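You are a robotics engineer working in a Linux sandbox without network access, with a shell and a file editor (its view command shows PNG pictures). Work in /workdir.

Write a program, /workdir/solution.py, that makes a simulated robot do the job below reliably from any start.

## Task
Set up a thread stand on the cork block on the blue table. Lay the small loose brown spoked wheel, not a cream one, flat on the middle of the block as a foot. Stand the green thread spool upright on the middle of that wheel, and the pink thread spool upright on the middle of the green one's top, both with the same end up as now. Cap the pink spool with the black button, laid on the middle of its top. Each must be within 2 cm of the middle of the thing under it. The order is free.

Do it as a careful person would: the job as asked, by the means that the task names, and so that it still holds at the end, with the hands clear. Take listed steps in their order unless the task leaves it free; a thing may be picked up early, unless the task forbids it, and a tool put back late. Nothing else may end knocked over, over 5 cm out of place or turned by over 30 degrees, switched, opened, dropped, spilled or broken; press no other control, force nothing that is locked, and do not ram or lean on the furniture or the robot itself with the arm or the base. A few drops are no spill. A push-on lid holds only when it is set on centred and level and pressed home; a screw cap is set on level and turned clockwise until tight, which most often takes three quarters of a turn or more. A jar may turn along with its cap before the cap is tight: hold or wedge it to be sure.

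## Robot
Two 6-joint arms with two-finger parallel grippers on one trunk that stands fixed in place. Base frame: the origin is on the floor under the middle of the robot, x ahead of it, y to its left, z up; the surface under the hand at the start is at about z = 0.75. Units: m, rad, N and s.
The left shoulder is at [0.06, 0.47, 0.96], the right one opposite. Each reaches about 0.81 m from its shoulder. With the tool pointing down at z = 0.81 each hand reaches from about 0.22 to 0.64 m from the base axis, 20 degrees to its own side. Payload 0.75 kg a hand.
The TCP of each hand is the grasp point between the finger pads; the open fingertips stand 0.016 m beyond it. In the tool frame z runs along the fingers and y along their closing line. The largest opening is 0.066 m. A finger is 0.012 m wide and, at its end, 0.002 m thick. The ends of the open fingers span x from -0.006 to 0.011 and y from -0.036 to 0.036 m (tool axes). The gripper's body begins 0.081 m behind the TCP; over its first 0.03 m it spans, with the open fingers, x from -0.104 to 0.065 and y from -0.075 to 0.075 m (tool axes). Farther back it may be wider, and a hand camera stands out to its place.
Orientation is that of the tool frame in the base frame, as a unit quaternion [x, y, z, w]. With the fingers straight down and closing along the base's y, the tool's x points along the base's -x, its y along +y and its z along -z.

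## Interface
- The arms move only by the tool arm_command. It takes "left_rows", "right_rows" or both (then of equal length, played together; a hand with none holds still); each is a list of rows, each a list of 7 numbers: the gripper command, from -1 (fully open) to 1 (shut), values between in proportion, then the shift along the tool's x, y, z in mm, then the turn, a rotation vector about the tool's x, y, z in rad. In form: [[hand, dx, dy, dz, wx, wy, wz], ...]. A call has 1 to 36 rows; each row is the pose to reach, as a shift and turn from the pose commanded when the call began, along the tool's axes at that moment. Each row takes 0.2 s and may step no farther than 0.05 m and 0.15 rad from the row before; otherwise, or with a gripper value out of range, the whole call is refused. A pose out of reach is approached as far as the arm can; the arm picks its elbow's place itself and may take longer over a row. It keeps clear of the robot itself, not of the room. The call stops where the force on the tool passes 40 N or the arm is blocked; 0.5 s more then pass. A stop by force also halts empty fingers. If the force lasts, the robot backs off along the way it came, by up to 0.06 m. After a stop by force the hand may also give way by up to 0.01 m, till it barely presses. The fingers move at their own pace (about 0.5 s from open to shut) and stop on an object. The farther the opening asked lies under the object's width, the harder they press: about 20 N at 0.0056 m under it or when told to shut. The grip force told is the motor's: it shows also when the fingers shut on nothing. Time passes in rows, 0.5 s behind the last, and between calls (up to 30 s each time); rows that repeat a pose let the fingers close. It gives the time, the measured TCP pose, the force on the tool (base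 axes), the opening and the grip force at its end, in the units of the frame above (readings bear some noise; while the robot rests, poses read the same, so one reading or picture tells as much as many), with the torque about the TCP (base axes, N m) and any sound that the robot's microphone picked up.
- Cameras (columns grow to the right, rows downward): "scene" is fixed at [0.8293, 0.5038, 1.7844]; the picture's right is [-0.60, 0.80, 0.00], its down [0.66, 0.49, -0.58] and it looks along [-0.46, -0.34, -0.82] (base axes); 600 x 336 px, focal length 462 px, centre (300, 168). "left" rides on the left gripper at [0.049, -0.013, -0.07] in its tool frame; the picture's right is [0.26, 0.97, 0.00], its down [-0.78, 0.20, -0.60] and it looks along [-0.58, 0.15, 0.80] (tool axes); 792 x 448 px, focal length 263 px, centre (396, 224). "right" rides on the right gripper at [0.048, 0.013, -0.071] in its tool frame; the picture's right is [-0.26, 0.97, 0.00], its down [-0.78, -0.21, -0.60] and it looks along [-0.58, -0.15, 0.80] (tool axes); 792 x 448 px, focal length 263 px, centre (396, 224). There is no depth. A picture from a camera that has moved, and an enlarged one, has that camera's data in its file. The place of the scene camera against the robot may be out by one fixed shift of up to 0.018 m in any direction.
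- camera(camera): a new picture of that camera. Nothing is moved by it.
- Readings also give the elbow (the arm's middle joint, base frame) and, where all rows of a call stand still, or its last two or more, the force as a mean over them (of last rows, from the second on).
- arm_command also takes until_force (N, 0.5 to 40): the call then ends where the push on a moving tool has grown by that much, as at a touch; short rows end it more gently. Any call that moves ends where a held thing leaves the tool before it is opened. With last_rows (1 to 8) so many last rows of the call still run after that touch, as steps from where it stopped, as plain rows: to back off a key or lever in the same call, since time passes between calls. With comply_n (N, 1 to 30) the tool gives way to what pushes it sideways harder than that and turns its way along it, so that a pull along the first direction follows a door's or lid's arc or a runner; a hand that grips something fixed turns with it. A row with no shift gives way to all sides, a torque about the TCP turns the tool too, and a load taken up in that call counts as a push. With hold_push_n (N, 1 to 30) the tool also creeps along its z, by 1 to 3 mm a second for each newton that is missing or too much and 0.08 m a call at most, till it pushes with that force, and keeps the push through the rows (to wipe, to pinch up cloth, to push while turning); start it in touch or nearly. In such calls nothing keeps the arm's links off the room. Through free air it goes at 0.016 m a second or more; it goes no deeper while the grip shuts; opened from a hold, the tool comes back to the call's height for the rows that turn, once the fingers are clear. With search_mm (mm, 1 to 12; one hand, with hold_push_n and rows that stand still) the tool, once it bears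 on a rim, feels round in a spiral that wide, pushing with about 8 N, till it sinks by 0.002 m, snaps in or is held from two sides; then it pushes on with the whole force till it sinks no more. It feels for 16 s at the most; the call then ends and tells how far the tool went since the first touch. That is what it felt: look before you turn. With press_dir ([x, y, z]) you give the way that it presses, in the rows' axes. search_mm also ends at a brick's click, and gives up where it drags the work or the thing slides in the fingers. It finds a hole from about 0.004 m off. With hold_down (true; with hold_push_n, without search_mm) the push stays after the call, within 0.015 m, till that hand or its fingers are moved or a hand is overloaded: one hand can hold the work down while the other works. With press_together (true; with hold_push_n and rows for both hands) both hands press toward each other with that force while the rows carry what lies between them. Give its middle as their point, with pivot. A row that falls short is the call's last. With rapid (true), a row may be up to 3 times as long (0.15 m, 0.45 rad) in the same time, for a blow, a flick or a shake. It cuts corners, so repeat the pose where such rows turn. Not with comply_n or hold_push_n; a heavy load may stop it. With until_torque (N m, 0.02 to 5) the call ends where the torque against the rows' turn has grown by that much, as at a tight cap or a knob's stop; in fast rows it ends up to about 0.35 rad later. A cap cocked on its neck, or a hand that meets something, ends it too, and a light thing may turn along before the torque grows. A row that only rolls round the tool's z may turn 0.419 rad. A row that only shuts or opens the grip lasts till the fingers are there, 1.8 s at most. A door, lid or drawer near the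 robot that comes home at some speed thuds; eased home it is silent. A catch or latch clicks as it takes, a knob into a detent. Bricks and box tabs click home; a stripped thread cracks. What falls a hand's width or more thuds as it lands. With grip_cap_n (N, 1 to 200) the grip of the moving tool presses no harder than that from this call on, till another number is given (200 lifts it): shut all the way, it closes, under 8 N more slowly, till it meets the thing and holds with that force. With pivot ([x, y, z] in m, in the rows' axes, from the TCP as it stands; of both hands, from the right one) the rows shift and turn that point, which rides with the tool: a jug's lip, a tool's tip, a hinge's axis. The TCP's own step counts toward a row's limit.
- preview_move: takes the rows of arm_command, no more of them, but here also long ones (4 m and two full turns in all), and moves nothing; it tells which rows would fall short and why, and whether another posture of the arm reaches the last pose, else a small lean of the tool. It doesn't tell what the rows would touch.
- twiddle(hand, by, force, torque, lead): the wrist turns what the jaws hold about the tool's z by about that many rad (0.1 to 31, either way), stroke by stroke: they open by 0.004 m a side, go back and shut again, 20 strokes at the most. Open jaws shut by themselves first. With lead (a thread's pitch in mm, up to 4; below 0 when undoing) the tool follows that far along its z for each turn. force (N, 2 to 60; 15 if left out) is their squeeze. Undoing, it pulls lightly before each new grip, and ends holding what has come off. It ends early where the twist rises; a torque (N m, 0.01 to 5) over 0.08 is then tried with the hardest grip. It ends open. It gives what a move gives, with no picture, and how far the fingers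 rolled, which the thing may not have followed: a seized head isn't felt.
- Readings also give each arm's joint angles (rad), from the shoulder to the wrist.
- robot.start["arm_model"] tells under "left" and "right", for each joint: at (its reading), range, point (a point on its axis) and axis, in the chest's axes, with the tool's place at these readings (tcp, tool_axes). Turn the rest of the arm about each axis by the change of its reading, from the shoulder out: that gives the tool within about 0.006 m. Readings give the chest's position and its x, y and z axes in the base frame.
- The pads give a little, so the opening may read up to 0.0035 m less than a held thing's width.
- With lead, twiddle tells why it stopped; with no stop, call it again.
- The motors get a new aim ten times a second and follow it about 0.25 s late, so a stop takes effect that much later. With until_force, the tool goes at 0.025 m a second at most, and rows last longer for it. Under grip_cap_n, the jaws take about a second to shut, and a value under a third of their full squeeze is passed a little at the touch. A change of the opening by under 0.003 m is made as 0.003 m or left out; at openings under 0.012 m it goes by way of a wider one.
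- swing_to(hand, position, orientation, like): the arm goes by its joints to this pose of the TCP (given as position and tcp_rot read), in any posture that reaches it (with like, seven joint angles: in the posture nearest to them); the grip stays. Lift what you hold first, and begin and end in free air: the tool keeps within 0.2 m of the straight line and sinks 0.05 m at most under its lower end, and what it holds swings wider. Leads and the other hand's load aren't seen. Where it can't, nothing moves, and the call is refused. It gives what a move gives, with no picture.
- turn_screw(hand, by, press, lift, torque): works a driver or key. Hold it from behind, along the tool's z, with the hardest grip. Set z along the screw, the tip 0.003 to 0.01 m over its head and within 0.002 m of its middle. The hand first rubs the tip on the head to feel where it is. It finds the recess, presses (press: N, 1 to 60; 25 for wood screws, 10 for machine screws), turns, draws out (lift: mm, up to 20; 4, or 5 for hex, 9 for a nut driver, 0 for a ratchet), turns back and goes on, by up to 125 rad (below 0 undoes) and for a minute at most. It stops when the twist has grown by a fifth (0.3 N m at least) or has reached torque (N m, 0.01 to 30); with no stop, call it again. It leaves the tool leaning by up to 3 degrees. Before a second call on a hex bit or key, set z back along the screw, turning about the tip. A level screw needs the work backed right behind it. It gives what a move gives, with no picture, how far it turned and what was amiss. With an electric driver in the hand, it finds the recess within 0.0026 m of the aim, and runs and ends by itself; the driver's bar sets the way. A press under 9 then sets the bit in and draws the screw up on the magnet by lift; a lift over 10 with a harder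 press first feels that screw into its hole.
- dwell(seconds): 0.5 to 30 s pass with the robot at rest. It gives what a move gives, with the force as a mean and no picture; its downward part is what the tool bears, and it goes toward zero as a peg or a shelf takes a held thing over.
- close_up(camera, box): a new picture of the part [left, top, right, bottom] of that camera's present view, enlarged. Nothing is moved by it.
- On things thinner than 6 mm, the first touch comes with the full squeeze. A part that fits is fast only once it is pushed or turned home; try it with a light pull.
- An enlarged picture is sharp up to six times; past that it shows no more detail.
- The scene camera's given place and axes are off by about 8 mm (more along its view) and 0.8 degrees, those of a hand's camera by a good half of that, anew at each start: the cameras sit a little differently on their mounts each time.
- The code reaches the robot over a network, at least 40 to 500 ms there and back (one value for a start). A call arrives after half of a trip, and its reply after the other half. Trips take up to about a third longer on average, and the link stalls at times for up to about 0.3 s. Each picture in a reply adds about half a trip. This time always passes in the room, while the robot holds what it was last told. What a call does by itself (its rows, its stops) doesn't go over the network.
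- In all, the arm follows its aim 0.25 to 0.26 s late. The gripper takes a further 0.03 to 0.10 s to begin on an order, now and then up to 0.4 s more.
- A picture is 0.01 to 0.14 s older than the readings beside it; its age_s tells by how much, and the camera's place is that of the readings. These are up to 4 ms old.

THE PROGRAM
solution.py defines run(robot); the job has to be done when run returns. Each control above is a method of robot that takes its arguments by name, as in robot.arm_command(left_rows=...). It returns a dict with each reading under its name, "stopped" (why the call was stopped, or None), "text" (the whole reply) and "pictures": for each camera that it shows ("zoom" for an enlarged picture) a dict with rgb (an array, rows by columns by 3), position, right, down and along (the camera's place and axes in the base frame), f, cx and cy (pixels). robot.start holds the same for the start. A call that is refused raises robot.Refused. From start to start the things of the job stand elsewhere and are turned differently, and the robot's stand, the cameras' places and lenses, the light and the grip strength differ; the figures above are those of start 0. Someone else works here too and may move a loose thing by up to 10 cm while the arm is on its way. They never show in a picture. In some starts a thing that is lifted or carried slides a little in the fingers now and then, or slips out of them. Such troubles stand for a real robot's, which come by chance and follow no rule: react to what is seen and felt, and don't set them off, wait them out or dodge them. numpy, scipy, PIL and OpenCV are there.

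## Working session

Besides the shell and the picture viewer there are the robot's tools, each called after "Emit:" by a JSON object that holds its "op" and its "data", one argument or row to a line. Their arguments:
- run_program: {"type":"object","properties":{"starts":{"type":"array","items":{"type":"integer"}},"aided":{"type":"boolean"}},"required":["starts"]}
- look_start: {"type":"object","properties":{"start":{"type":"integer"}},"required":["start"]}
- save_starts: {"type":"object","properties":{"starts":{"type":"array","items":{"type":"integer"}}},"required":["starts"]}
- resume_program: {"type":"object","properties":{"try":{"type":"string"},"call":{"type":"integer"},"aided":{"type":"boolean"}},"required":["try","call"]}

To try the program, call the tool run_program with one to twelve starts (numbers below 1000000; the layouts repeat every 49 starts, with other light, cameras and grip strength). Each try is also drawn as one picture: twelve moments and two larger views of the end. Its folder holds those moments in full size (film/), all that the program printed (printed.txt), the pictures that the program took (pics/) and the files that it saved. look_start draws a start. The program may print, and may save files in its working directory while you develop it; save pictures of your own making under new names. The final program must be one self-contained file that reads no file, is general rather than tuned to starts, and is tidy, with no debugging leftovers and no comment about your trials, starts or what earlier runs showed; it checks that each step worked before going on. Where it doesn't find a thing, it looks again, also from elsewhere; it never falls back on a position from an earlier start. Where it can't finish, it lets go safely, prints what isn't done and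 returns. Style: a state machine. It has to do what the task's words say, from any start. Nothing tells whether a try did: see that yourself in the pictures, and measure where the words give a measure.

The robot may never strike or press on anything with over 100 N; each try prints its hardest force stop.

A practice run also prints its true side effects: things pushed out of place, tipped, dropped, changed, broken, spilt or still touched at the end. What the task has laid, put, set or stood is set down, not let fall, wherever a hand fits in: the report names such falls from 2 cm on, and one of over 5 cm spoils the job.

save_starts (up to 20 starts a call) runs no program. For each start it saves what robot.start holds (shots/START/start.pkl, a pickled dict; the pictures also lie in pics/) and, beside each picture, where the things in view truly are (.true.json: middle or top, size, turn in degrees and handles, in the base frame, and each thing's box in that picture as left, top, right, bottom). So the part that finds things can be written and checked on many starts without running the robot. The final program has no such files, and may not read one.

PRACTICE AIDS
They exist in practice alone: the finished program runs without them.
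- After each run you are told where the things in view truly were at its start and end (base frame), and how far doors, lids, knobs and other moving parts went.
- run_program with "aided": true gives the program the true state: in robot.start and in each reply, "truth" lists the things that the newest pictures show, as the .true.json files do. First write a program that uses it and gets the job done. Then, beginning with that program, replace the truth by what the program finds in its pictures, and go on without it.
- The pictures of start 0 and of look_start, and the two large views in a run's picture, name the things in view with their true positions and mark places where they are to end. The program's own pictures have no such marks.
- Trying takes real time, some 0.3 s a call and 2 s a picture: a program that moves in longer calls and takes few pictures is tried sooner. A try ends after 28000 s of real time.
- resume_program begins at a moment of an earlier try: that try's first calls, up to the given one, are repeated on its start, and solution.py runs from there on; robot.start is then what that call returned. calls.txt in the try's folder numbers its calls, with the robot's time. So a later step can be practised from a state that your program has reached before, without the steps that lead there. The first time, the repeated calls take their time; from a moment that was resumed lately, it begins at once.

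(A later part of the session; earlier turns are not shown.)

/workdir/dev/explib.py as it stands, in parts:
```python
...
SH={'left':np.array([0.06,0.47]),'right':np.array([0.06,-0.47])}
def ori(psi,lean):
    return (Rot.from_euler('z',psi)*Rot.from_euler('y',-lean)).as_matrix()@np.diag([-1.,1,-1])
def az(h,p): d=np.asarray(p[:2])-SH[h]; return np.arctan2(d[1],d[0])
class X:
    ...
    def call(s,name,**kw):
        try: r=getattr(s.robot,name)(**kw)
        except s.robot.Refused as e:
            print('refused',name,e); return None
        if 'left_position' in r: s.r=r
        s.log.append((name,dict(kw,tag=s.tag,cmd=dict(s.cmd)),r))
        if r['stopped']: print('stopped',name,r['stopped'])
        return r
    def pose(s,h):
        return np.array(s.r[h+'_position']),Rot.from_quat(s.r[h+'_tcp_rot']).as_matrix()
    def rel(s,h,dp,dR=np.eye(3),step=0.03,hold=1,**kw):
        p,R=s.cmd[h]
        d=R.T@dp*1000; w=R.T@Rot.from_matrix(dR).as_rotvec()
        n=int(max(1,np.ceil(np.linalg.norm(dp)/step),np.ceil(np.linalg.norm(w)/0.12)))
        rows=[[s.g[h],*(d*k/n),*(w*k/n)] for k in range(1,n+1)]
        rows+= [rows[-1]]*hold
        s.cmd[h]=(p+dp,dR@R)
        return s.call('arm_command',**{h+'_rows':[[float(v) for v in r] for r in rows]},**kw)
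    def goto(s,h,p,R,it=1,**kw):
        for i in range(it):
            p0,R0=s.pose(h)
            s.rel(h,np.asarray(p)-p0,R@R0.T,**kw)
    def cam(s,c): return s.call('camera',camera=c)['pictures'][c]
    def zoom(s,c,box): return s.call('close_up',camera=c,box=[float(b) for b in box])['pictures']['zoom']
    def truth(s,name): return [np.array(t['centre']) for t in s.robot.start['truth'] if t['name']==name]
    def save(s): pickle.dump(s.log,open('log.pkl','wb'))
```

View /workdir/view/m0.png

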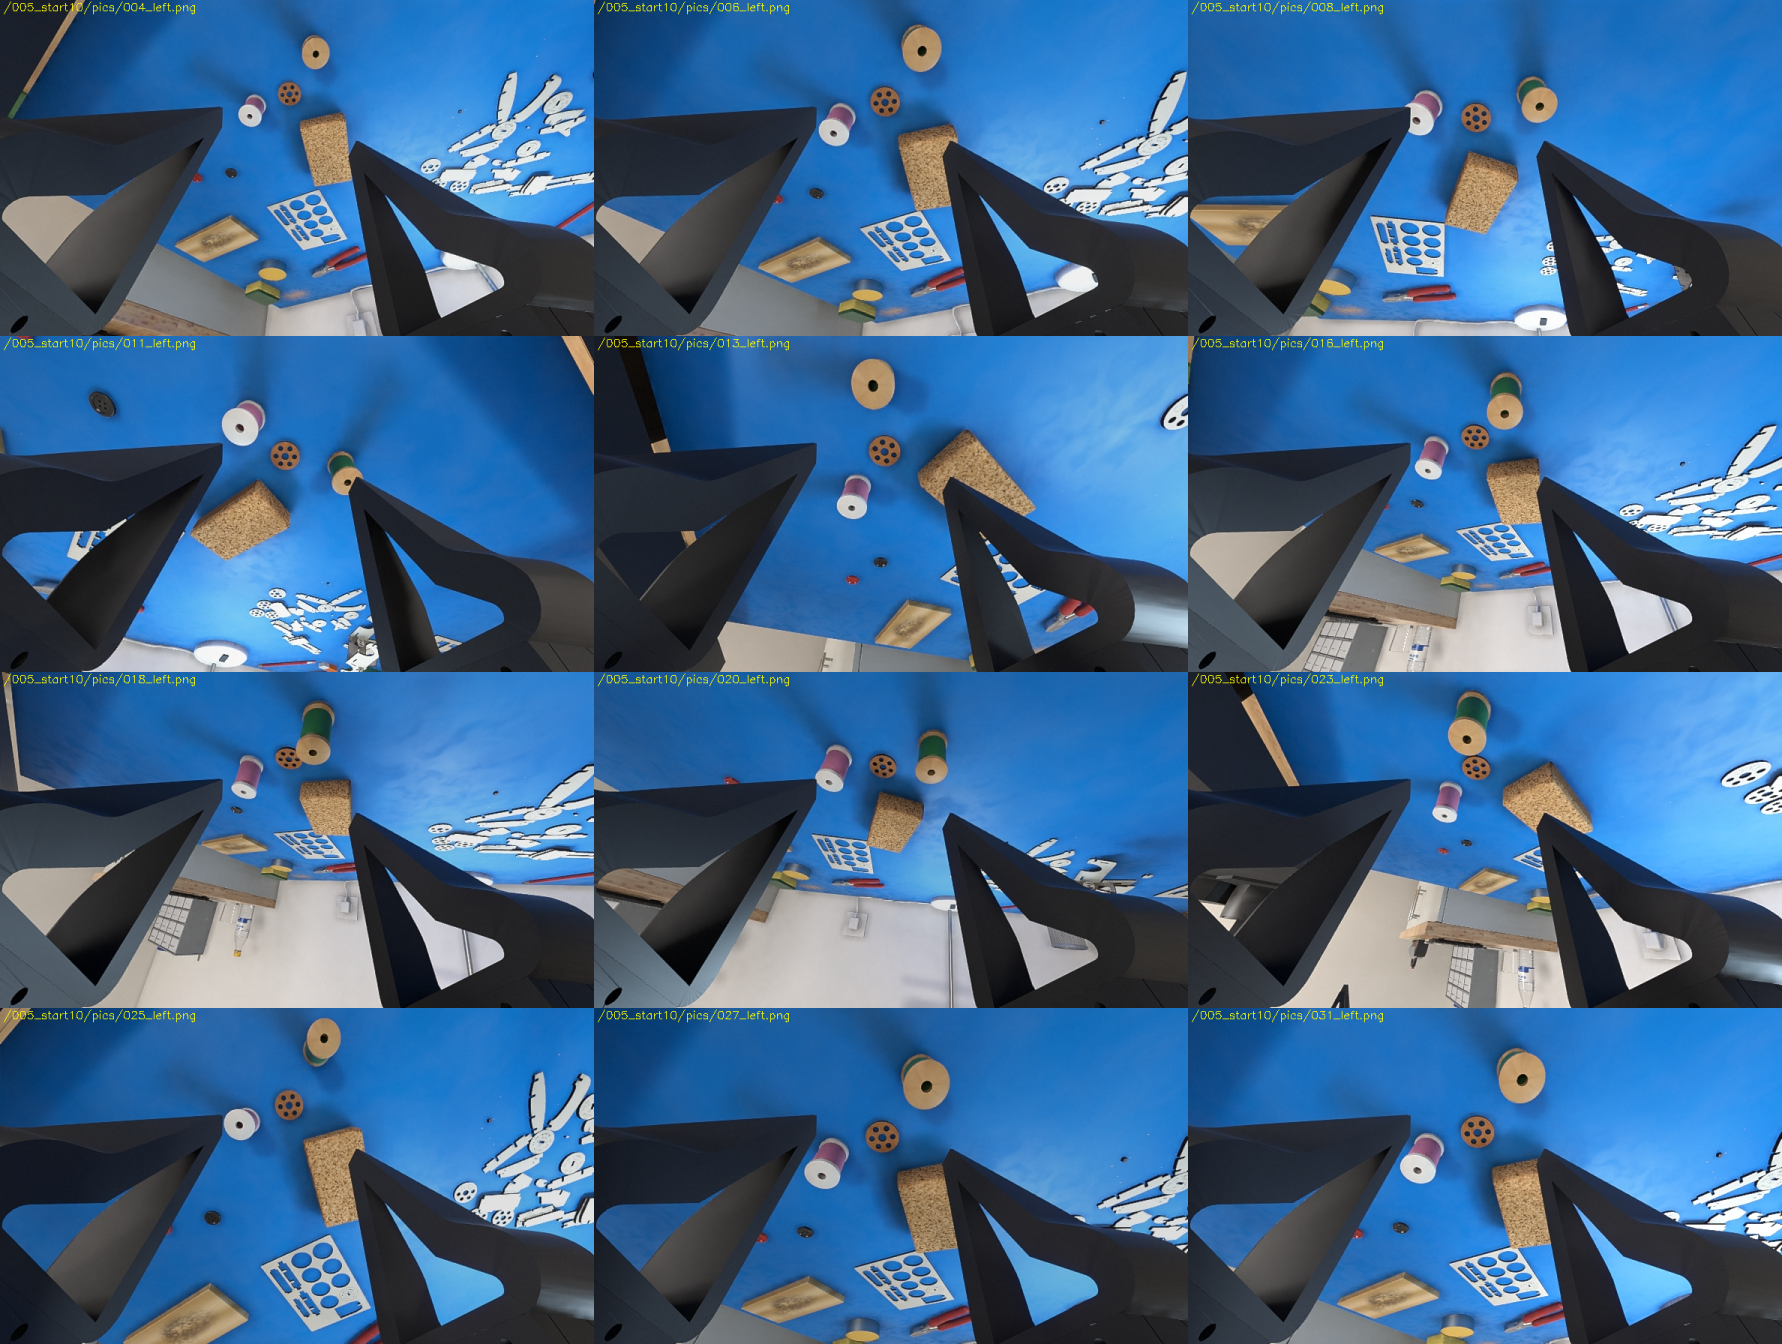

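```bash
cd /workdir; cat > dev/kin.py <<'E'
import numpy as np
from scipy.spatial.transform import Rotation as Rot
J6=[0,1,3,4,5,6]
class Kin:
    def __init__(s,start,h):
        m=start['arm_model'][h]
        c=np.array(start['chest position']); A=np.array(start['chest axes']).T
        s.at=np.array(m['at'])[J6]; s.pt=np.array(m['point'])[J6]@A.T+c
        s.ax=np.array(m['axis'])[J6]@A.T; s.ax/=np.linalg.norm(s.ax,axis=1)[:,None]
        s.tcp=A@np.array(m['tcp'])+c
        s.R=Rot.from_matrix(A@np.array(m['tool_axes']).T).as_matrix()
        s.range=np.array(m['range'])[J6]
    def fk(s,q,jac=False):
        R=np.eye(3); t=np.zeros(3); ax=[];pt=[]
        Rs=Rot.from_rotvec(s.ax*(q-s.at)[:,None]).as_matrix()
        for i in range(6):
            ax.append(R@s.ax[i]); pt.append(R@s.pt[i]+t)
            t=t+R@(s.pt[i]-Rs[i]@s.pt[i]); R=R@Rs[i]
        p=R@s.tcp+t
        if not jac: return p,R@s.R
        ax=np.array(ax)
        return p,R@s.R,np.vstack([np.cross(ax,p-np.array(pt)).T,ax.T])
    def ik(s,p,R,q):
        q=np.array(q,float)
        for i in range(60):
            p0,R0,J=s.fk(q,True)
            e=np.r_[p-p0,Rot.from_matrix(R@R0.T).as_rotvec()]
            if np.abs(e).max()<1e-7: break
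            d=np.linalg.solve(J.T@J+1e-7*np.eye(6),J.T@e)
            q+=d*min(1,0.3/np.abs(d).max())
        return q
E
python3 - <<'E'
import sys; sys.path.insert(0,'dev')
import pickle,numpy as np
from kin import *
np.set_printoptions(precision=1,suppress=True,linewidth=190)
for run in ['005_start10','005_start18']:
  log=pickle.load(open(f'runs/{run}/log.pkl','rb'))
  K=Kin(log[0][2],'left'); qp=None
  for n,kw,r in log:
    if n=='dwell' or (n=='arm_command' and kw['tag']=='wide'):
        p,R=kw['cmd']['left']
        q=np.array(r['left_joint angles'])[J6]
        qc=K.ik(p,R,q)
        pf,Rf=K.fk(q); Rm=Rot.from_quat(r['left_tcp_rot']).as_matrix()
        if qp is not None: print(n[:3],'dq',(q-qp)*1000,'cmd-q',(qc-q)*1000,'fk-read',(pf-r['left_position'])*1000)
        qp=q
E
```

```text
arm dq [   5.   82.   96.   -3. -197.   -5.] cmd-q [  5.9   9.4  12.3   3.1 -11.   -2.1] fk-read [ 0.1  0.2 -0.3]
arm dq [ 35.  18.   5.   8.  -5. 630.] cmd-q [ 3.5  9.1  1.4  8.  -5.1  0.7] fk-read [0.2 0.4 0.2]
arm dq [ 25.  42. -77.   2.  30. 628.] cmd-q [-0.3  9.7 -8.5  4.4  1.9  0.4] fk-read [-0.4 -0.7  0.1]
arm dq [  -88.     0.    41.   -14.    -9. -1882.] cmd-q [ -2.5 -31.3  13.    1.7  -8.4  -2.4] fk-read [ 0.5  0.2 -0.1]
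arm dq [  34. -337.  507.  -16. -498.  650.] cmd-q [ -2.3 -19.4  10.1   0.  -14.5   0.5] fk-read [ 0.2  0.3 -0.3]
arm dq [  -4. -148.  320.   -3. -429.    5.] cmd-q [ -5.4 -20.1   9.4  31.5  -7.8 -36. ] fk-read [ 0.1  0.2 -0.4]
arm dq [ 208.  134. -279. -412.  417.  991.] cmd-q [ 1.6 14.1 -8.9  5.6 -2.1 -4.9] fk-read [ 0.3 -0.  -0.1]
arm dq [ -407.    35.   -20.   845.    -5. -2009.] cmd-q [-3.9 10.4 -7.1  2.2  3.1 -4.8] fk-read [ 0.4 -0.4  0.3]
arm dq [  189.   714. -1338.  -407.  1199.   980.] cmd-q [ 5.  -6.1 15.1  1.3 -8.4  6.3] fk-read [-0.4 -0.1 -0.7]
arm dq [  12. -395.  872.    0. -750.   17.] cmd-q [  3.9 -32.3  19.5  -1.7 -13.7   1.7] fk-read [ 0.1 -0.5  0.7]
dwe dq [ 0.  0. -8. -2.  1.  0.] cmd-q [  3.8 -20.3   6.6   0.3  -5.8   1.6] fk-read [ 0.5  0.  -0.1]
dwe dq [  2.   0. -16.   0.   6.   0.] cmd-q [ 1.8 -8.2  1.5  0.4 -2.8  1.5] fk-read [-0.2 -0.8 -0.2]
dwe dq [  0.   0. -19.   0.   8.   0.] cmd-q [ 1.7  4.  -0.9  0.4 -1.6  1.4] fk-read [ 0.  -0.3  0.1]
dwe dq [  0.   9. -18.   0.   7.   0.] cmd-q [ 1.6  7.4 -4.7  0.4  0.8  1.3] fk-read [ 0.1 -0.7  0.2]
dwe dq [  0.  16. -26.   0.  11.   0.] cmd-q [ 1.6  3.9 -0.8  0.4 -0.7  1.3] fk-read [-0.2 -0.1  0.1]
dwe dq [ 0.  0.  7.  0. -2.  0.] cmd-q [ 1.6 -8.6 14.3  0.4 -8.2  1.3] fk-read [-0.  -0.2  0.3]
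dwe dq [ 0.  0. 25.  0. -9.  0.] cmd-q [  1.7 -21.   11.1   0.4  -8.6   1.4] fk-read [ 0.  -0.  -0.4]
dwe dq [  0.  -2.  24.   0. -10.   0.] cmd-q [  1.8 -31.2   8.5   0.4  -7.8   1.5] fk-read [-0.1  0.2 -0.4]
dwe dq [  0. -17.  24.   0.  -9.   0.] cmd-q [  1.8 -26.3   5.6   0.3  -7.8   1.6] fk-read [-0.1  0.1 -0.4]
dwe dq [  1. -16.  23.   0. -10.   0.] cmd-q [  0.9 -22.3   3.5   0.3  -6.7   1.7] fk-read [ 0.2 -0.6  0.5]
dwe dq [-5.  0.  2.  0.  0. -4.] cmd-q [ -2.7 -22.3   1.5   0.3  -6.7  -3. ] fk-read [-0.3 -0.2 -0.4]
dwe dq [-10.  -2.   0.   0.   0. -10.] cmd-q [ -1.4 -20.3   1.4   0.3  -6.7  -1.6] fk-read [-0.   0.   0.2]
dwe dq [-9.  0. -2.  0.  0. -9.] cmd-q [ -1.  -20.1   3.1   0.3  -6.6  -1.2] fk-read [0.2 0.1 0.2]
dwe dq [-5. -2.  0.  0.  0. -5.] cmd-q [ -4.7 -17.8   2.6   0.2  -6.4  -4.8] fk-read [-0.5 -0.5  0.6]
dwe dq [-11.   0.  -2.   0.   0. -10.] cmd-q [ -2.3 -17.5   4.    0.2  -6.1  -3.4] fk-read [ 0.1 -0.4  0.3]
dwe dq [4. 0. 0. 0. 0. 3.] cmd-q [  2.3 -17.8   4.6   0.2  -6.4   2.2] fk-read [-0.3 -0.1 -0.1]
dwe dq [10. -1. -1.  0.  0. 11.] cmd-q [  1.  -17.1   6.1   0.3  -6.6  -0.2] fk-read [ 0.  -0.3  0.1]
dwe dq [7. 0. 1. 0. 0. 7.] cmd-q [  2.6 -17.3   5.4   0.3  -6.7   1.4] fk-read [-0. -0. -0.]
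dwe dq [ 7.  0.  0.  0. -2.  8.] cmd-q [  4.3 -17.3   5.5   0.3  -4.7   2. ] fk-read [ 0.4 -0.1 -0.2]
dwe dq [11.  0.  0.  0.  0.  9.] cmd-q [  1.9 -17.3   5.5   0.3  -4.7   1.7] fk-read [ 0.  -0.2 -0.2]
dwe dq [ 0. -2.  0.  0.  7.  0.] cmd-q [  1.9 -21.4   1.    0.4  -1.2   1.6] fk-read [-0.  -0.  -0.1]
dwe dq [ 0.  0. -3.  0. 12.  0.] cmd-q [  1.9 -27.3  -0.7   0.4  -2.6   1.6] fk-read [ 0.1  0.2 -0.3]
dwe dq [ 0. -2. -4.  0.  9.  0.] cmd-q [  1.9 -31.1  -1.5   0.4  -0.9   1.6] fk-read [ 0.3 -0.   0.1]
dwe dq [ 0. -5. -7.  0. 10.  0.] cmd-q [  1.9 -31.8   0.5   0.4  -0.2   1.6] fk-read [ 0.5 -0.3  0.2]
dwe dq [ 1. -7. -1.  0. 11.  0.] cmd-q [  0.9 -30.3  -3.8   0.4  -0.4   1.6] fk-read [-0.5  0.  -0.6]
dwe dq [ 0. -2. -2.  0.  0.  0.] cmd-q [  0.9 -22.8   3.5   0.4 -11.2   1.6] fk-read [-0.3  0.   0.1]
dwe dq [  0.   0.   0.   0. -13.   0.] cmd-q [  0.9 -17.1   8.5   0.4  -8.9   1.6] fk-read [-0.1 -0.4 -0.1]
dwe dq [  0.  -2.   3.   0. -12.   0.] cmd-q [ 0.9 -9.3 10.3  0.4 -7.6  1.6] fk-read [-0.2 -0.5  0.8]
dwe dq [ -1.   0.   9.   0. -14.   0.] cmd-q [ 1.9 -3.4  6.   0.4 -4.2  1.6] fk-read [ 0.  -0.2  0.6]
dwe dq [  0.   2.   4.   0. -10.   0.] cmd-q [ 1.9  0.7  6.5  0.3 -4.7  1.7] fk-read [ 0.2 -0.1 -0.2]
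arm dq [   3.    0.  250.   -2. -246.   -2.] cmd-q [-2.3 -0.3  3.3  4.9 -1.  -6.1] fk-read [ 0.1  0.4 -0.2]
arm dq [ 21.  14. -37.   4.  17. 618.] cmd-q [ 3.8  4.6 -2.1  3.9  1.1  2.8] fk-read [ 0.3  0.2 -0.4]
arm dq [  26.  122. -232.    0.  110.  630.] cmd-q [ 1.3 -2.6 13.2  4.3 -6.3  2.5] fk-read [-0.2 -0.4  0. ]
arm dq [  -71.   -77.   218.    -9.  -101. -1869.] cmd-q [ -2.4 -36.8   9.8   1.2  -6.3  -2.5] fk-read [-0.5 -0.7  0.6]
arm dq [  26. -443.  747.  -17. -637.  635.] cmd-q [  3.1 -28.6  10.2  -4.  -11.2  10.1] fk-read [-0.5 -0.2 -0.2]
arm dq [   4. -184.  396.   -6. -468.   26.] cmd-q [ -2.8 -20.8   8.5  16.9 -12.  -17.9] fk-read [-0.3 -0.6  0.5]
arm dq [ 157.  152. -329. -324.  414.  827.] cmd-q [  3.9  13.9 -14.    2.6   3.7   2. ] fk-read [-0.8 -0.  -0. ]
arm dq [ -318.    32.   -25.   672.    12. -1705.] cmd-q [-1.8 12.7 -6.2  6.5 -0.9 -7. ] fk-read [-0.6 -0.5 -0.1]
arm dq [  115.   605. -1209.  -283.   944.   622.] cmd-q [ 36.4  31.9   0.  -28.6 224.7 215.5] fk-read [0.5 0.1 0. ]
arm dq [  18. -136.  445.   17. -305.  190.] cmd-q [  37.1  280.1 -600.   -27.5  531.   241.2] fk-read [-0.6 -0.4  0.4]
dwe dq [  0.  -2. -32.   0.  14.   3.] cmd-q [  37.   298.8 -600.   -27.6  532.2  238.3] fk-read [ 0.3 -0.4  1. ]
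dwe dq [  1.   4. -47.   0.  26.   4.] cmd-q [  35.9  319.  -600.   -27.6  528.9  234.7] fk-read [ 0.   0.1 -0.2]
dwe dq [  2.  31. -64.   0.  33.   3.] cmd-q [  33.8  320.6 -600.   -27.6  527.2  232.2] fk-read [ 0.3  0.2 -0. ]
dwe dq [  2.  35. -74.   0.  39.   4.] cmd-q [  31.7  323.2 -600.   -27.5  524.4  228.8] fk-read [-0.3 -0.1 -0.3]
dwe dq [  2.  39. -80.   0.  40.   3.] cmd-q [ 29.6  27.3   0.  -30.1 221.  218.4] fk-read [-0.5 -0.6  0.2]
dwe dq [  0.  -2.  65.   0. -32.   0.] cmd-q [  29.7  293.7 -600.   -27.5  523.9  226. ] fk-read [-0.4 -0.2  0.1]
dwe dq [  0. -32.  76.   0. -38.   0.] cmd-q [  29.8  287.1 -600.   -27.6  524.7  225.4] fk-read [-0.3 -0.3  0.5]
dwe dq [  0. -20.  49.   2. -28.  -1.] cmd-q [  29.9  281.9 -600.   -29.5  529.1  226.1] fk-read [-0.6 -0.5 -0.3]
dwe dq [  0. -25.  51.   0. -26.  -4.] cmd-q [  30.   280.7 -600.   -29.5  530.3  229.7] fk-read [-0.6 -0.7 -0.3]
dwe dq [ -2. -23.  42.   0. -21.  -2.] cmd-q [  32.1  282.  -600.   -29.5  531.1  231.4] fk-read [ 0.1 -0.4  0.4]
dwe dq [-7.  0.  0.  0.  0. -7.] cmd-q [  33.   282.  -600.   -31.   531.2  231.9] fk-read [ 0.3 -0.  -0.1]
dwe dq [-5. -1. -6.  0.  2. -5.] cmd-q [  31.9  286.  -600.   -32.5  532.4  230.5] fk-read [-0.4 -0.2  0. ]
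dwe dq [ -7.   0. -12.   0.   5.  -7.] cmd-q [  32.7  291.9 -600.   -34.   533.6  231.1] fk-read [-0.6 -0.  -0. ]
dwe dq [-7.  0. -8.  0.  3. -7.] cmd-q [  33.6  295.9 -600.   -35.6  534.8  231.6] fk-read [-0.3 -0.2 -0.3]
dwe dq [ -7.   0. -11.   0.   7.  -9.] cmd-q [  34.4  301.4 -600.   -37.1  533.4  234.2] fk-read [-0.7 -0.5  0.3]
dwe dq [1. 0. 0. 0. 0. 2.] cmd-q [  39.6  301.4 -600.   -35.5  533.3  238.8] fk-read [0.  0.1 0.1]
dwe dq [ 7.  0. 16.  0. -7.  7.] cmd-q [  38.7  293.4 -600.   -34.   532.1  238.1] fk-read [-0.1 -0.  -0.6]
dwe dq [ 7. -2.  9.  0. -3.  7.] cmd-q [  37.9  291.  -600.   -32.5  530.5  237.5] fk-read [-0.2  0.1 -0.2]
dwe dq [ 4.  0.  5.  0. -2.  5.] cmd-q [  40.   288.5 -600.   -31.   529.8  239. ] fk-read [-0.1  0.5 -0.7]
dwe dq [ 9. -2.  5.  0. -3.  6.] cmd-q [  37.1  288.  -600.   -29.5  530.1  239.4] fk-read [-0.9 -0.3 -0. ]
dwe dq [ 0. -2.  7.  0. -2.  1.] cmd-q [  37.1  280.5 -600.   -29.5  534.5  238.4] fk-read [-0.7 -0.4  0.1]
dwe dq [  0. -10.   7.   0.   0.   0.] cmd-q [  37.1  281.1 -600.   -29.5  537.   238.4] fk-read [-0.4 -0.5 -0.1]
dwe dq [  0. -11.   3.   0.   3.   0.] cmd-q [  37.1  284.6 -600.   -29.5  538.4  238.5] fk-read [-0.1 -0.6  0.8]
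dwe dq [ 0. -3.  0.  0. 11.  0.] cmd-q [  37.1  281.7 -600.   -29.5  533.4  238.6] fk-read [-0.4 -0.7  0.3]
dwe dq [ 0. -7.  0.  0.  5.  0.] cmd-q [  37.1  282.7 -600.   -29.5  534.3  238.7] fk-read [-0.1 -0.6  0.1]
dwe dq [ 0. -2.  0.  0.  0.  0.] cmd-q [  37.1  290.7 -600.   -29.5  528.4  238.6] fk-read [ 0.  -0.6  0.7]
dwe dq [ 0.  0.  2.  0. -5.  0.] cmd-q [  37.1  295.6 -600.   -29.5  526.4  238.5] fk-read [-0.2 -0.1 -0.1]
dwe dq [ 0.  0.  0.  0. -5.  0.] cmd-q [  37.1  301.6 -600.   -29.5  525.5  238.4] fk-read [-0.3 -0.  -0.3]
dwe dq [ 0.  0. -2.  0. -4.  0.] cmd-q [  37.1  308.6 -600.   -29.5  524.5  238.3] fk-read [0.1 0.  0. ]
dwe dq [ 1.  0. -1.  0. -3.  0.] cmd-q [  36.1  315.1 -600.   -29.5  522.   238.2] fk-read [-0.5  0.   0. ]
```

```bash
cd /workdir; cat > dev/exp3.py <<'E'
def proj(pic,P):
    q=np.array([pic['right'],pic['down'],pic['along']])@(np.asarray(P)-pic['position'])
    return np.array([q[0]/q[2]*pic['f']+pic['cx'],q[1]/q[2]*pic['f']+pic['cy']]),q[2]
def run(robot):
    x=X(robot)
    T=[x.truth('spare wheel')[0],*x.truth('thread spool')[:2],x.truth('button')[0],x.truth('sanding block')[0]]
    sc=robot.start['pictures']['scene']
    for h in SH:
        x.call('swing_to',hand=h,position=[0.36,SH[h][1],1.08],orientation=[0,1,0,0])
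        x.cmd[h]=(np.array([0.36,SH[h][1],1.08]),ori(0,0))
    x.tag='scene'; x.cam('scene')
    for P in T:
        uv,_=proj(sc,P); uv=np.clip(uv,[50,28],[550,308]); x.zoom('scene',[uv[0]-50,uv[1]-28,uv[0]+50,uv[1]+28])
    for i,P in enumerate(T):
        h=min(SH,key=lambda h:np.linalg.norm(P[:2]-SH[h]))
        r=np.linalg.norm(P[:2]-SH[h]); a=az(h,P)
        lean=float(np.clip(np.arcsin(np.clip((r-0.52)/0.2,0,1)),0.0,0.6))
        R=ori(a,lean)
        top=np.r_[P[:2],2*P[2]-0.75]
        x.tag=('go',i)
        x.goto(h,top-R[:,2]*0.1+[0,0,0.06],R)
        for d in (0.1,0.055):
            p=top-R[:,2]*d+R[:,0]*0.03*(d/0.1)
            p[2]=max(p[2],0.83)
            x.goto(h,p,R,it=2)
            x.tag=('look',i,h,d)
            pic=x.cam(h); uv,_=proj(pic,top); uv=np.clip(uv,[132,75],[660,373])
            x.zoom(h,[uv[0]-132,uv[1]-74.67,uv[0]+132,uv[1]+74.67])
        if i==0:
            x.goto(h,x.pose(h)[0]+[0,0,0.05],R)
            for g in (-1,-0.5,0,0.5,1,-1):
                x.g[h]=g; x.rel(h,np.zeros(3)); x.tag=('fing',h,g); x.zoom(h,[264,110,528,259.33])
        x.tag='away'
        x.goto(h,x.pose(h)[0]+[0,0,0.08],R)
        x.call('swing_to',hand=h,position=[0.36,SH[h][1],1.08],orientation=[0,1,0,0])
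        x.cmd[h]=(np.array([0.36,SH[h][1],1.08]),ori(0,0))
    x.save()
E
cat dev/explib.py dev/exp3.py > solution.py
```

```text
(no output)
```

Emit:
{"op": "run_program", "data": {
  "starts": [1,3,12,21],
  "aided": true
}}

```text
start 1: the program ran to its end; ended at 83 s after 76 calls; force stops 0; side effects: none; picture: runs/006_start1/film.png
truly, at the start (base frame, m): spare wheel middle [0.426, 0.098, 0.751], turned 177.0 degrees; sanding block middle [0.418, 0.19, 0.765], turned 56.0 degrees; thread spool middle [0.402, 0.4, 0.771], turned -157.0 degrees; thread spool middle [0.365, 0.023, 0.771], turned 146.0 degrees; button middle [0.421, -0.032, 0.752], turned -100.0 degrees; button middle [0.4, -0.078, 0.752], turned -90.0 degrees; side panel middle [0.635, 0.44, 0.807], turned 18.0 degrees; front bumper middle [0.543, 0.327, 0.751], turned -12.0 degrees; rear bumper middle [0.567, 0.36, 0.751], turned -49.0 degrees; hub disc middle [0.586, 0.383, 0.751], turned -25.0 degrees; windscreen frame middle [0.635, 0.468, 0.789], turned 108.0 degrees; hub disc middle [0.594, 0.322, 0.751], turned -132.0 degrees; dashboard middle [0.616, 0.391, 0.751], turned -109.0 degrees; steering wheel middle [0.638, 0.454, 0.771], turned 108.0 degrees; side panel middle [0.63, 0.456, 0.757], turned 18.0 degrees; bulkhead middle [0.658, 0.448, 0.78], turned 108.0 degrees
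truly, at the end (base frame, m): spare wheel middle [0.426, 0.098, 0.751], turned 177.0 degrees; sanding block middle [0.418, 0.19, 0.765], turned 56.0 degrees; thread spool middle [0.402, 0.4, 0.771], turned -157.0 degrees; thread spool middle [0.365, 0.023, 0.771], turned 146.0 degrees; button middle [0.421, -0.032, 0.752], turned -100.0 degrees; kitchen scale middle [0.62, -0.63, 0.899], turned -90.0 degrees; side panel middle [0.635, 0.44, 0.807], turned 18.0 degrees; front bumper middle [0.543, 0.327, 0.751], turned -12.0 degrees; rear bumper middle [0.567, 0.36, 0.751], turned -49.0 degrees; windscreen frame middle [0.635, 0.468, 0.789], turned 108.0 degrees; hub disc middle [0.586, 0.383, 0.751], turned -25.0 degrees; side panel middle [0.63, 0.456, 0.757], turned 18.0 degrees; dashboard middle [0.616, 0.391, 0.751], turned -109.0 degrees; steering column middle [0.648, 0.456, 0.771], turned 18.0 degrees; bulkhead middle [0.658, 0.448, 0.78], turned 108.0 degrees; hub disc middle [0.594, 0.322, 0.751], turned -132.0 degrees

start 3: the program ran to its end; ended at 88 s after 76 calls; force stops 0; side effects: none; picture: runs/006_start3/film.png
truly, at the start (base frame, m): spare wheel middle [0.454, -0.202, 0.751], turned -29.0 degrees; sanding block middle [0.475, -0.028, 0.765], turned -118.0 degrees; thread spool middle [0.371, -0.041, 0.771], turned 18.0 degrees; thread spool middle [0.279, -0.172, 0.771], turned 27.0 degrees; button middle [0.472, -0.263, 0.752], turned -108.0 degrees; button middle [0.45, -0.341, 0.752], turned -90.0 degrees; display base middle [0.605, -0.205, 0.756], turned -90.0 degrees; kitchen scale tare button middle [0.584, -0.635, 0.909], slid to -0.0 (shut 0.0, open 0.002); kitchen scale middle [0.67, -0.58,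 0.899], turned -90.0 degrees
truly, at the end (base frame, m): spare wheel middle [0.454, -0.202, 0.751], turned -29.0 degrees; sanding block middle [0.475, -0.028, 0.765], turned -118.0 degrees; thread spool middle [0.371, -0.041, 0.771], turned 18.0 degrees; thread spool middle [0.279, -0.172, 0.771], turned 27.0 degrees; button middle [0.472, -0.263, 0.752], turned -108.0 degrees; kitchen scale tare button middle [0.584, -0.635, 0.909], slid to -0.0 (shut 0.0, open 0.002); button middle [0.45, -0.341, 0.752], turned -90.0 degrees; kitchen scale middle [0.67, -0.58, 0.899], turned -90.0 degrees; plywood trial strip middle [0.555, -0.81, 0.891], turned -90.0 degrees; axle bar middle [0.633, 0.33, 0.751], turned -80.0 degrees
truly, parts that move: kitchen scale tare button slides from 0 (shut) to 2 (open) mm: -0 at the start, -0 to -0 on the way, -0 at the end

start 12: the program ran to its end; ended at 70 s after 76 calls; force stops 0; side effects: none; picture: runs/006_start12/film.png
truly, at the start (base frame, m): spare wheel middle [0.288, 0.238, 0.751], turned -132.0 degrees; sanding block middle [0.387, 0.196, 0.765], turned -135.0 degrees; thread spool middle [0.257, 0.298, 0.771], turned -139.0 degrees; thread spool middle [0.218, -0.013, 0.771], turned 137.0 degrees; button middle [0.414, 0.129, 0.752], turned 79.0 degrees; spoked wheel middle [0.273, 0.51, 0.751], turned 51.0 degrees; wood chip middle [0.18, 0.496, 0.751], turned -57.0 degrees; spoked wheel middle [0.307, 0.546, 0.751], turned 55.0 degrees; axle bar middle [0.214, 0.54, 0.751], turned -35.0 degrees; button middle [0.474, 0.021, 0.752], turned -45.0 degrees; floor plate middle [0.28, 0.564, 0.754], turned -78.0 degrees; nose panel middle [0.228, 0.567, 0.751], turned -56.0 degrees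; seat side middle [0.26, 0.577, 0.751], turned -23.0 degrees; spoked wheel middle [0.332, 0.573, 0.751], turned 1.0 degrees; spoked wheel middle [0.303, 0.587, 0.751], turned 39.0 degrees; front bumper middle [0.153, 0.545, 0.751], turned 33.0 degrees
truly, at the end (base frame, m): spare wheel middle [0.288, 0.238, 0.751], turned -132.0 degrees; sanding block middle [0.387, 0.196, 0.765], turned -135.0 degrees; thread spool middle [0.257, 0.298, 0.771], turned -139.0 degrees; thread spool middle [0.218, -0.013, 0.771], turned 137.0 degrees; button middle [0.414, 0.129, 0.752], turned 79.0 degrees; spoked wheel middle [0.307, 0.546, 0.751], turned 55.0 degrees; spoked wheel middle [0.273, 0.51, 0.751], turned 51.0 degrees; desk lamp middle [0.484, 0.753, 0.932], turned -45.0 degrees; spoked wheel middle [0.332, 0.573, 0.751], turned 1.0 degrees; floor plate middle [0.28, 0.564, 0.754], turned -78.0 degrees; hub disc middle [0.474, 0.397, 0.751], turned 37.0 degrees; spoked wheel middle [0.303, 0.587, 0.751], turned 39.0 degrees; seat side middle [0.26, 0.577, 0.751], turned -23.0 degrees; plywood sheet middle [0.467, 0.346, 0.751], turned 37.0 degrees; axle bar middle [0.214, 0.54, 0.751], turned -35.0 degrees; nose panel middle [0.228, 0.567, 0.751], turned -56.0 degrees

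start 21: the program ran to its end; ended at 85 s after 76 calls; force stops 0; side effects: none; picture: runs/006_start21/film.png
truly, at the start (base frame, m): spare wheel middle [0.294, -0.116, 0.751], turned -58.0 degrees; sanding block middle [0.441, -0.097, 0.765], turned -177.0 degrees; thread spool middle [0.231, 0.034, 0.771], turned 128.0 degrees; thread spool middle [0.327, -0.177, 0.771], turned -160.0 degrees; button middle [0.433, -0.306, 0.752], turned 27.0 degrees; button middle [0.4, -0.381, 0.752], turned -90.0 degrees; display base middle [0.555, -0.255, 0.756], turned -90.0 degrees; kitchen scale middle [0.62, -0.63, 0.899], turned -90.0 degrees; plywood sheet middle [0.625, -0.035, 0.751], turned -8.0 degrees
truly, at the end (base frame, m): spare wheel middle [0.294, -0.116, 0.751], turned -58.0 degrees; sanding block middle [0.441, -0.097, 0.765], turned -177.0 degrees; thread spool middle [0.231, 0.034, 0.771], turned 128.0 degrees; thread spool middle [0.257, -0.227, 0.771], turned -162.0 degrees; button middle [0.433, -0.306, 0.752], turned 27.0 degrees; button middle [0.4, -0.381, 0.752], turned -90.0 degrees; kitchen scale middle [0.62, -0.63, 0.899], turned -90.0 degrees; side panel middle [0.635, 0.44, 0.807], turned 18.0 degrees; front bumper middle [0.543, 0.327, 0.751], turned -12.0 degrees; rear bumper middle [0.567, 0.36, 0.751], turned -49.0 degrees; windscreen frame middle [0.635, 0.468, 0.789], turned 108.0 degrees; hub disc middle [0.586, 0.383, 0.751], turned -25.0 degrees; side panel middle [0.63, 0.456, 0.757], turned 18.0 degrees; dashboard middle [0.616, 0.391, 0.751], turned -109.0 degrees; bulkhead middle [0.658, 0.448, 0.78], turned 108.0 degrees; hub disc middle [0.594, 0.322, 0.751], turned -132.0 degrees
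```

```bash
cd /workdir; cat > dev/gal.py <<'E'
import pickle,sys,cv2,numpy as np
def grid(ims,cols,out,scale=1):
    h=max(i.shape[0] for i in ims); w=max(i.shape[1] for i in ims)
    M=np.zeros(((len(ims)+cols-1)//cols*h,cols*w,3),np.uint8)
    for k,i in enumerate(ims): M[k//cols*h:k//cols*h+i.shape[0],k%cols*w:k%cols*w+i.shape[1]]=i
    if scale!=1: M=cv2.resize(M,None,fx=scale,fy=scale,interpolation=cv2.INTER_AREA if scale<1 else cv2.INTER_CUBIC)
    cv2.imwrite(out,M[:,:,::-1])
E
python3 - <<'E'
import sys; sys.path.insert(0,'dev')
from gal import *
ims=[];sc=[]
for s in (1,3,12,21):
    log=pickle.load(open(f'runs/006_start{s}/log.pkl','rb'))
    for n,kw,r in log:
        if n=='close_up' and kw['tag'][0]=='look' and kw['tag'][3]==0.055: ims.append(r['pictures']['zoom']['rgb'][24:424,196:596])
        if n=='close_up' and kw['tag']=='scene': sc.append(r['pictures']['zoom']['rgb'][38:298,130:470])
grid(ims,5,'view/m0.png',0.9); grid(sc,5,'view/m1.png')
E
```

```text
(no output)
```

View /workdir/view/m0.png

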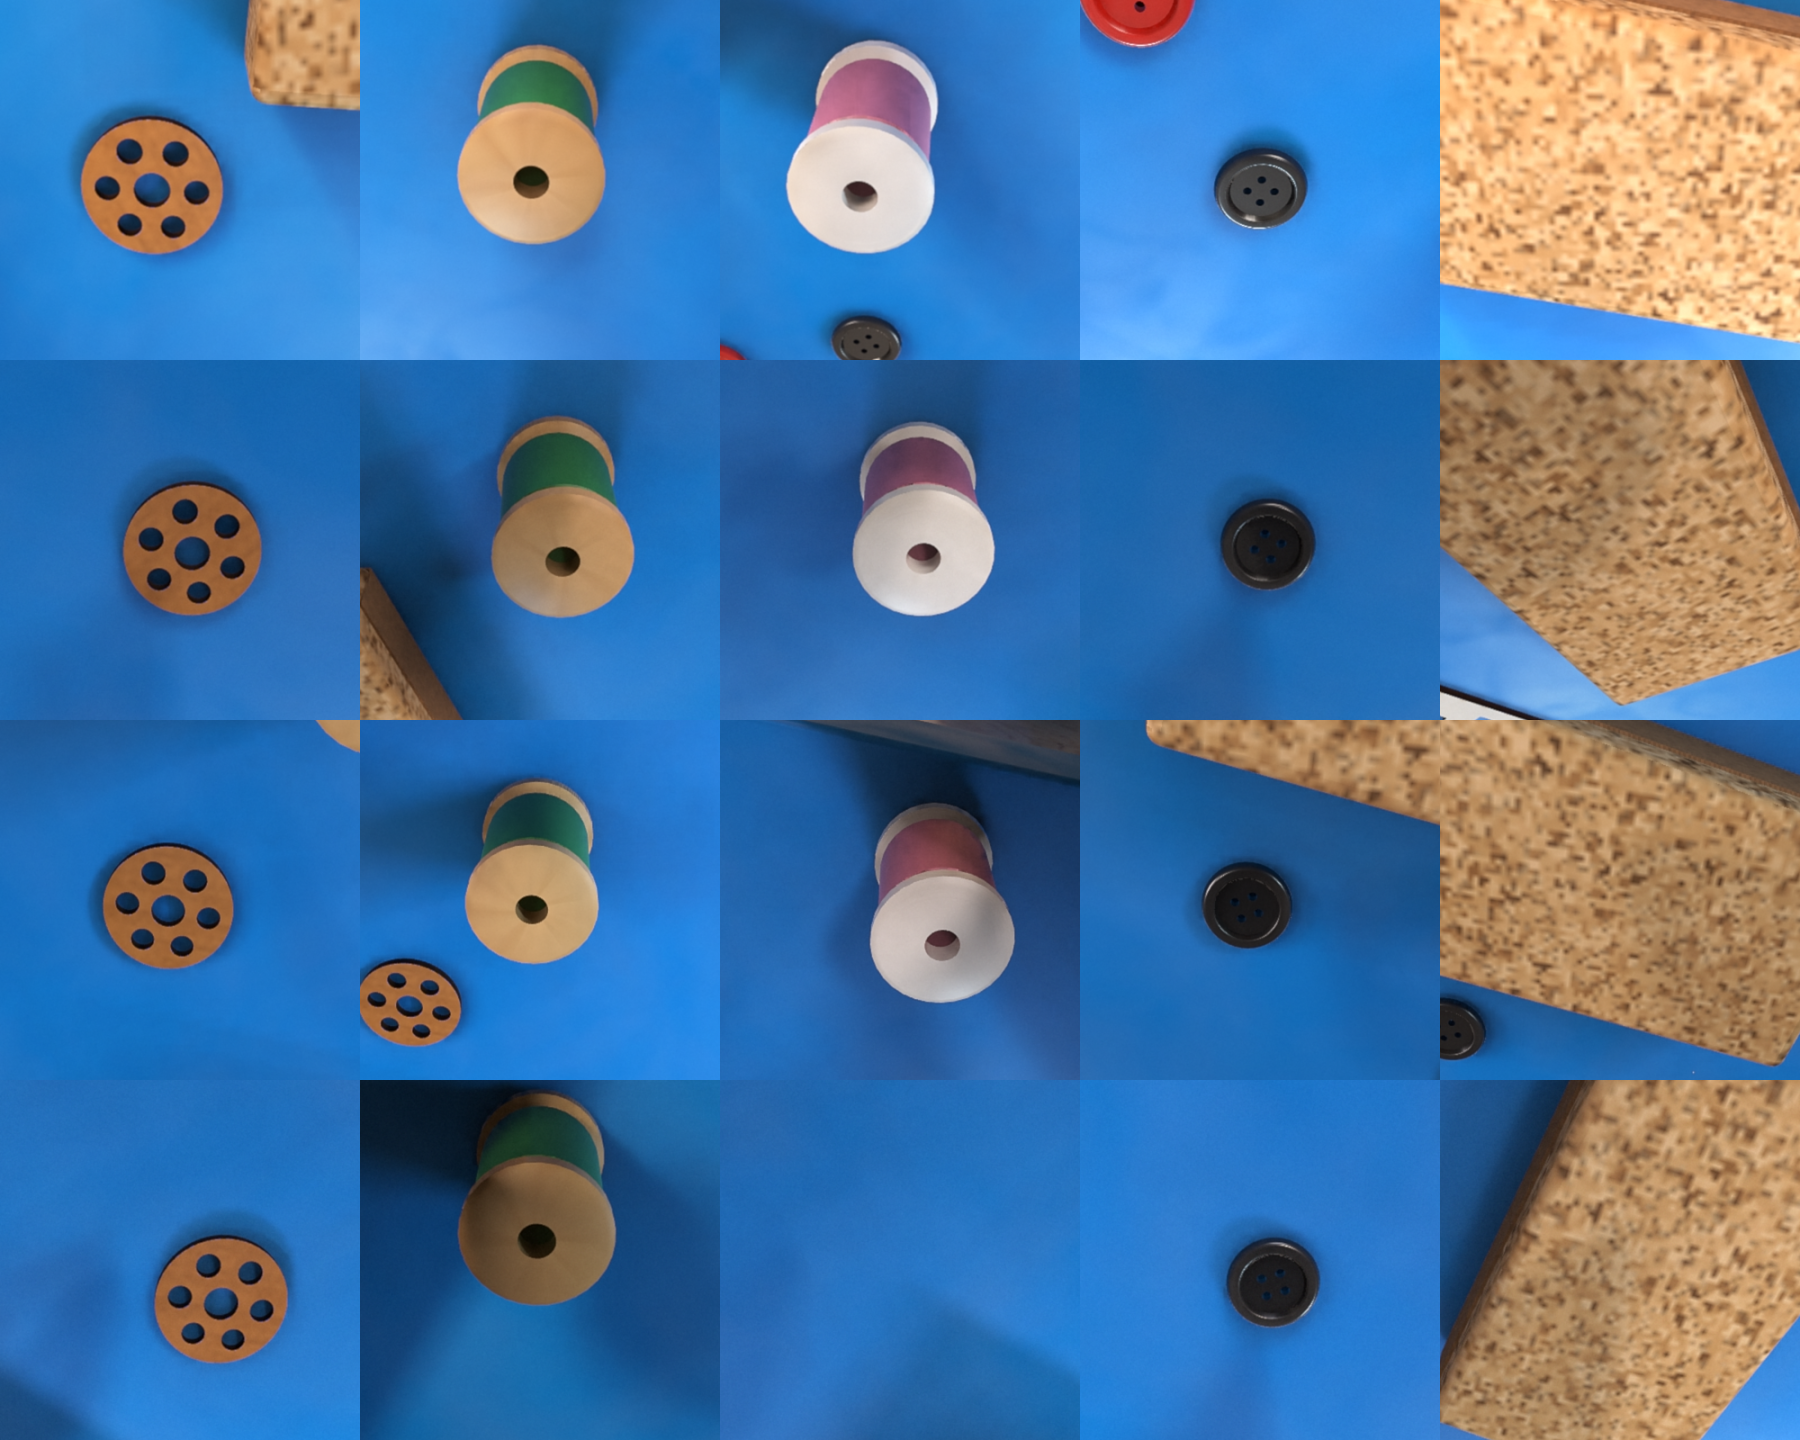

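View /workdir/view/m1.png

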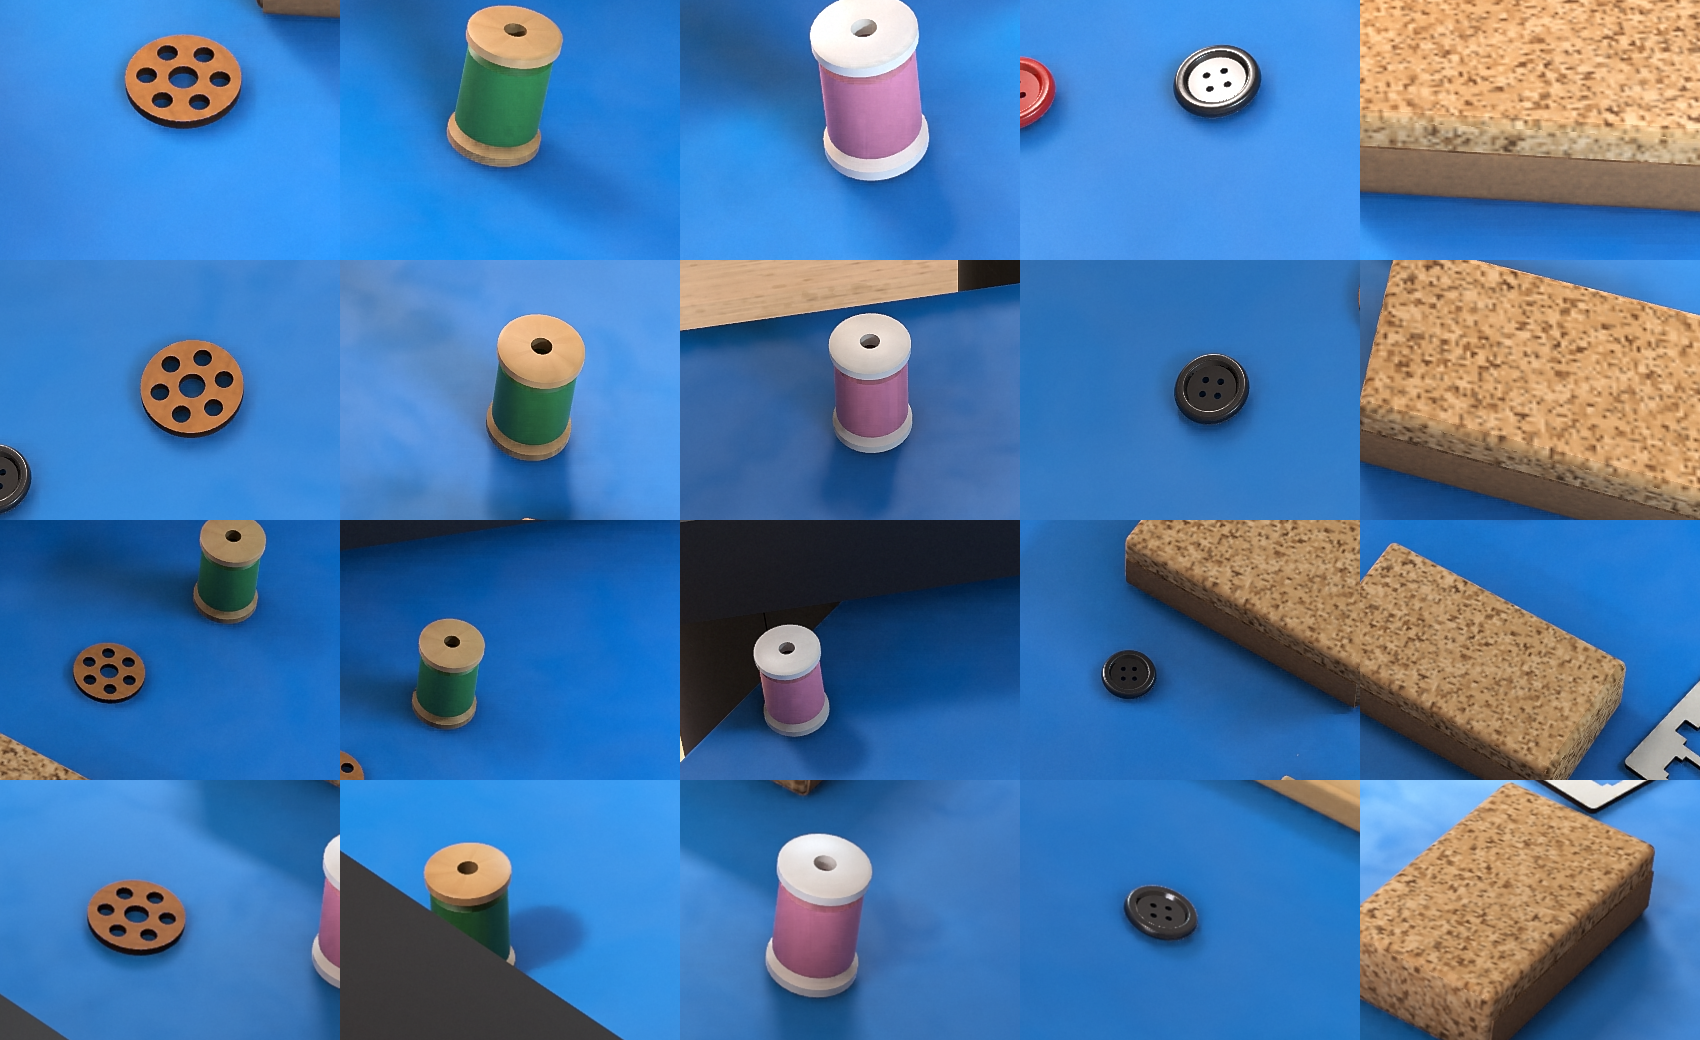

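```bash
cd /workdir; python3 - <<'E'
import sys; sys.path.insert(0,'dev')
from gal import *
ims=[]
for s in (1,3):
    log=pickle.load(open(f'runs/006_start{s}/log.pkl','rb'))
    last=None
    for n,kw,r in log:
        if 'left_opening' in r: last=r
        if n=='close_up' and kw['tag'][0]=='fing':
            ims.append(r['pictures']['zoom']['rgb']); print(kw['tag'],last[kw['tag'][1]+'_opening'])
grid([ims[i] for i in (0,2,4,6,8,10)],3,'view/m0.png',0.8)
E
```

```text
('fing', 'left', -1) 0.0661
('fing', 'left', -0.5) 0.0499
('fing', 'left', 0) 0.0331
('fing', 'left', 0.5) 0.0171
('fing', 'left', 1) 0.0
('fing', 'left', -1) 0.0661
('fing', 'right', -1) 0.0659
('fing', 'right', -0.5) 0.05
('fing', 'right', 0) 0.0331
('fing', 'right', 0.5) 0.0169
('fing', 'right', 1) 0.0
('fing', 'right', -1) 0.0659
```

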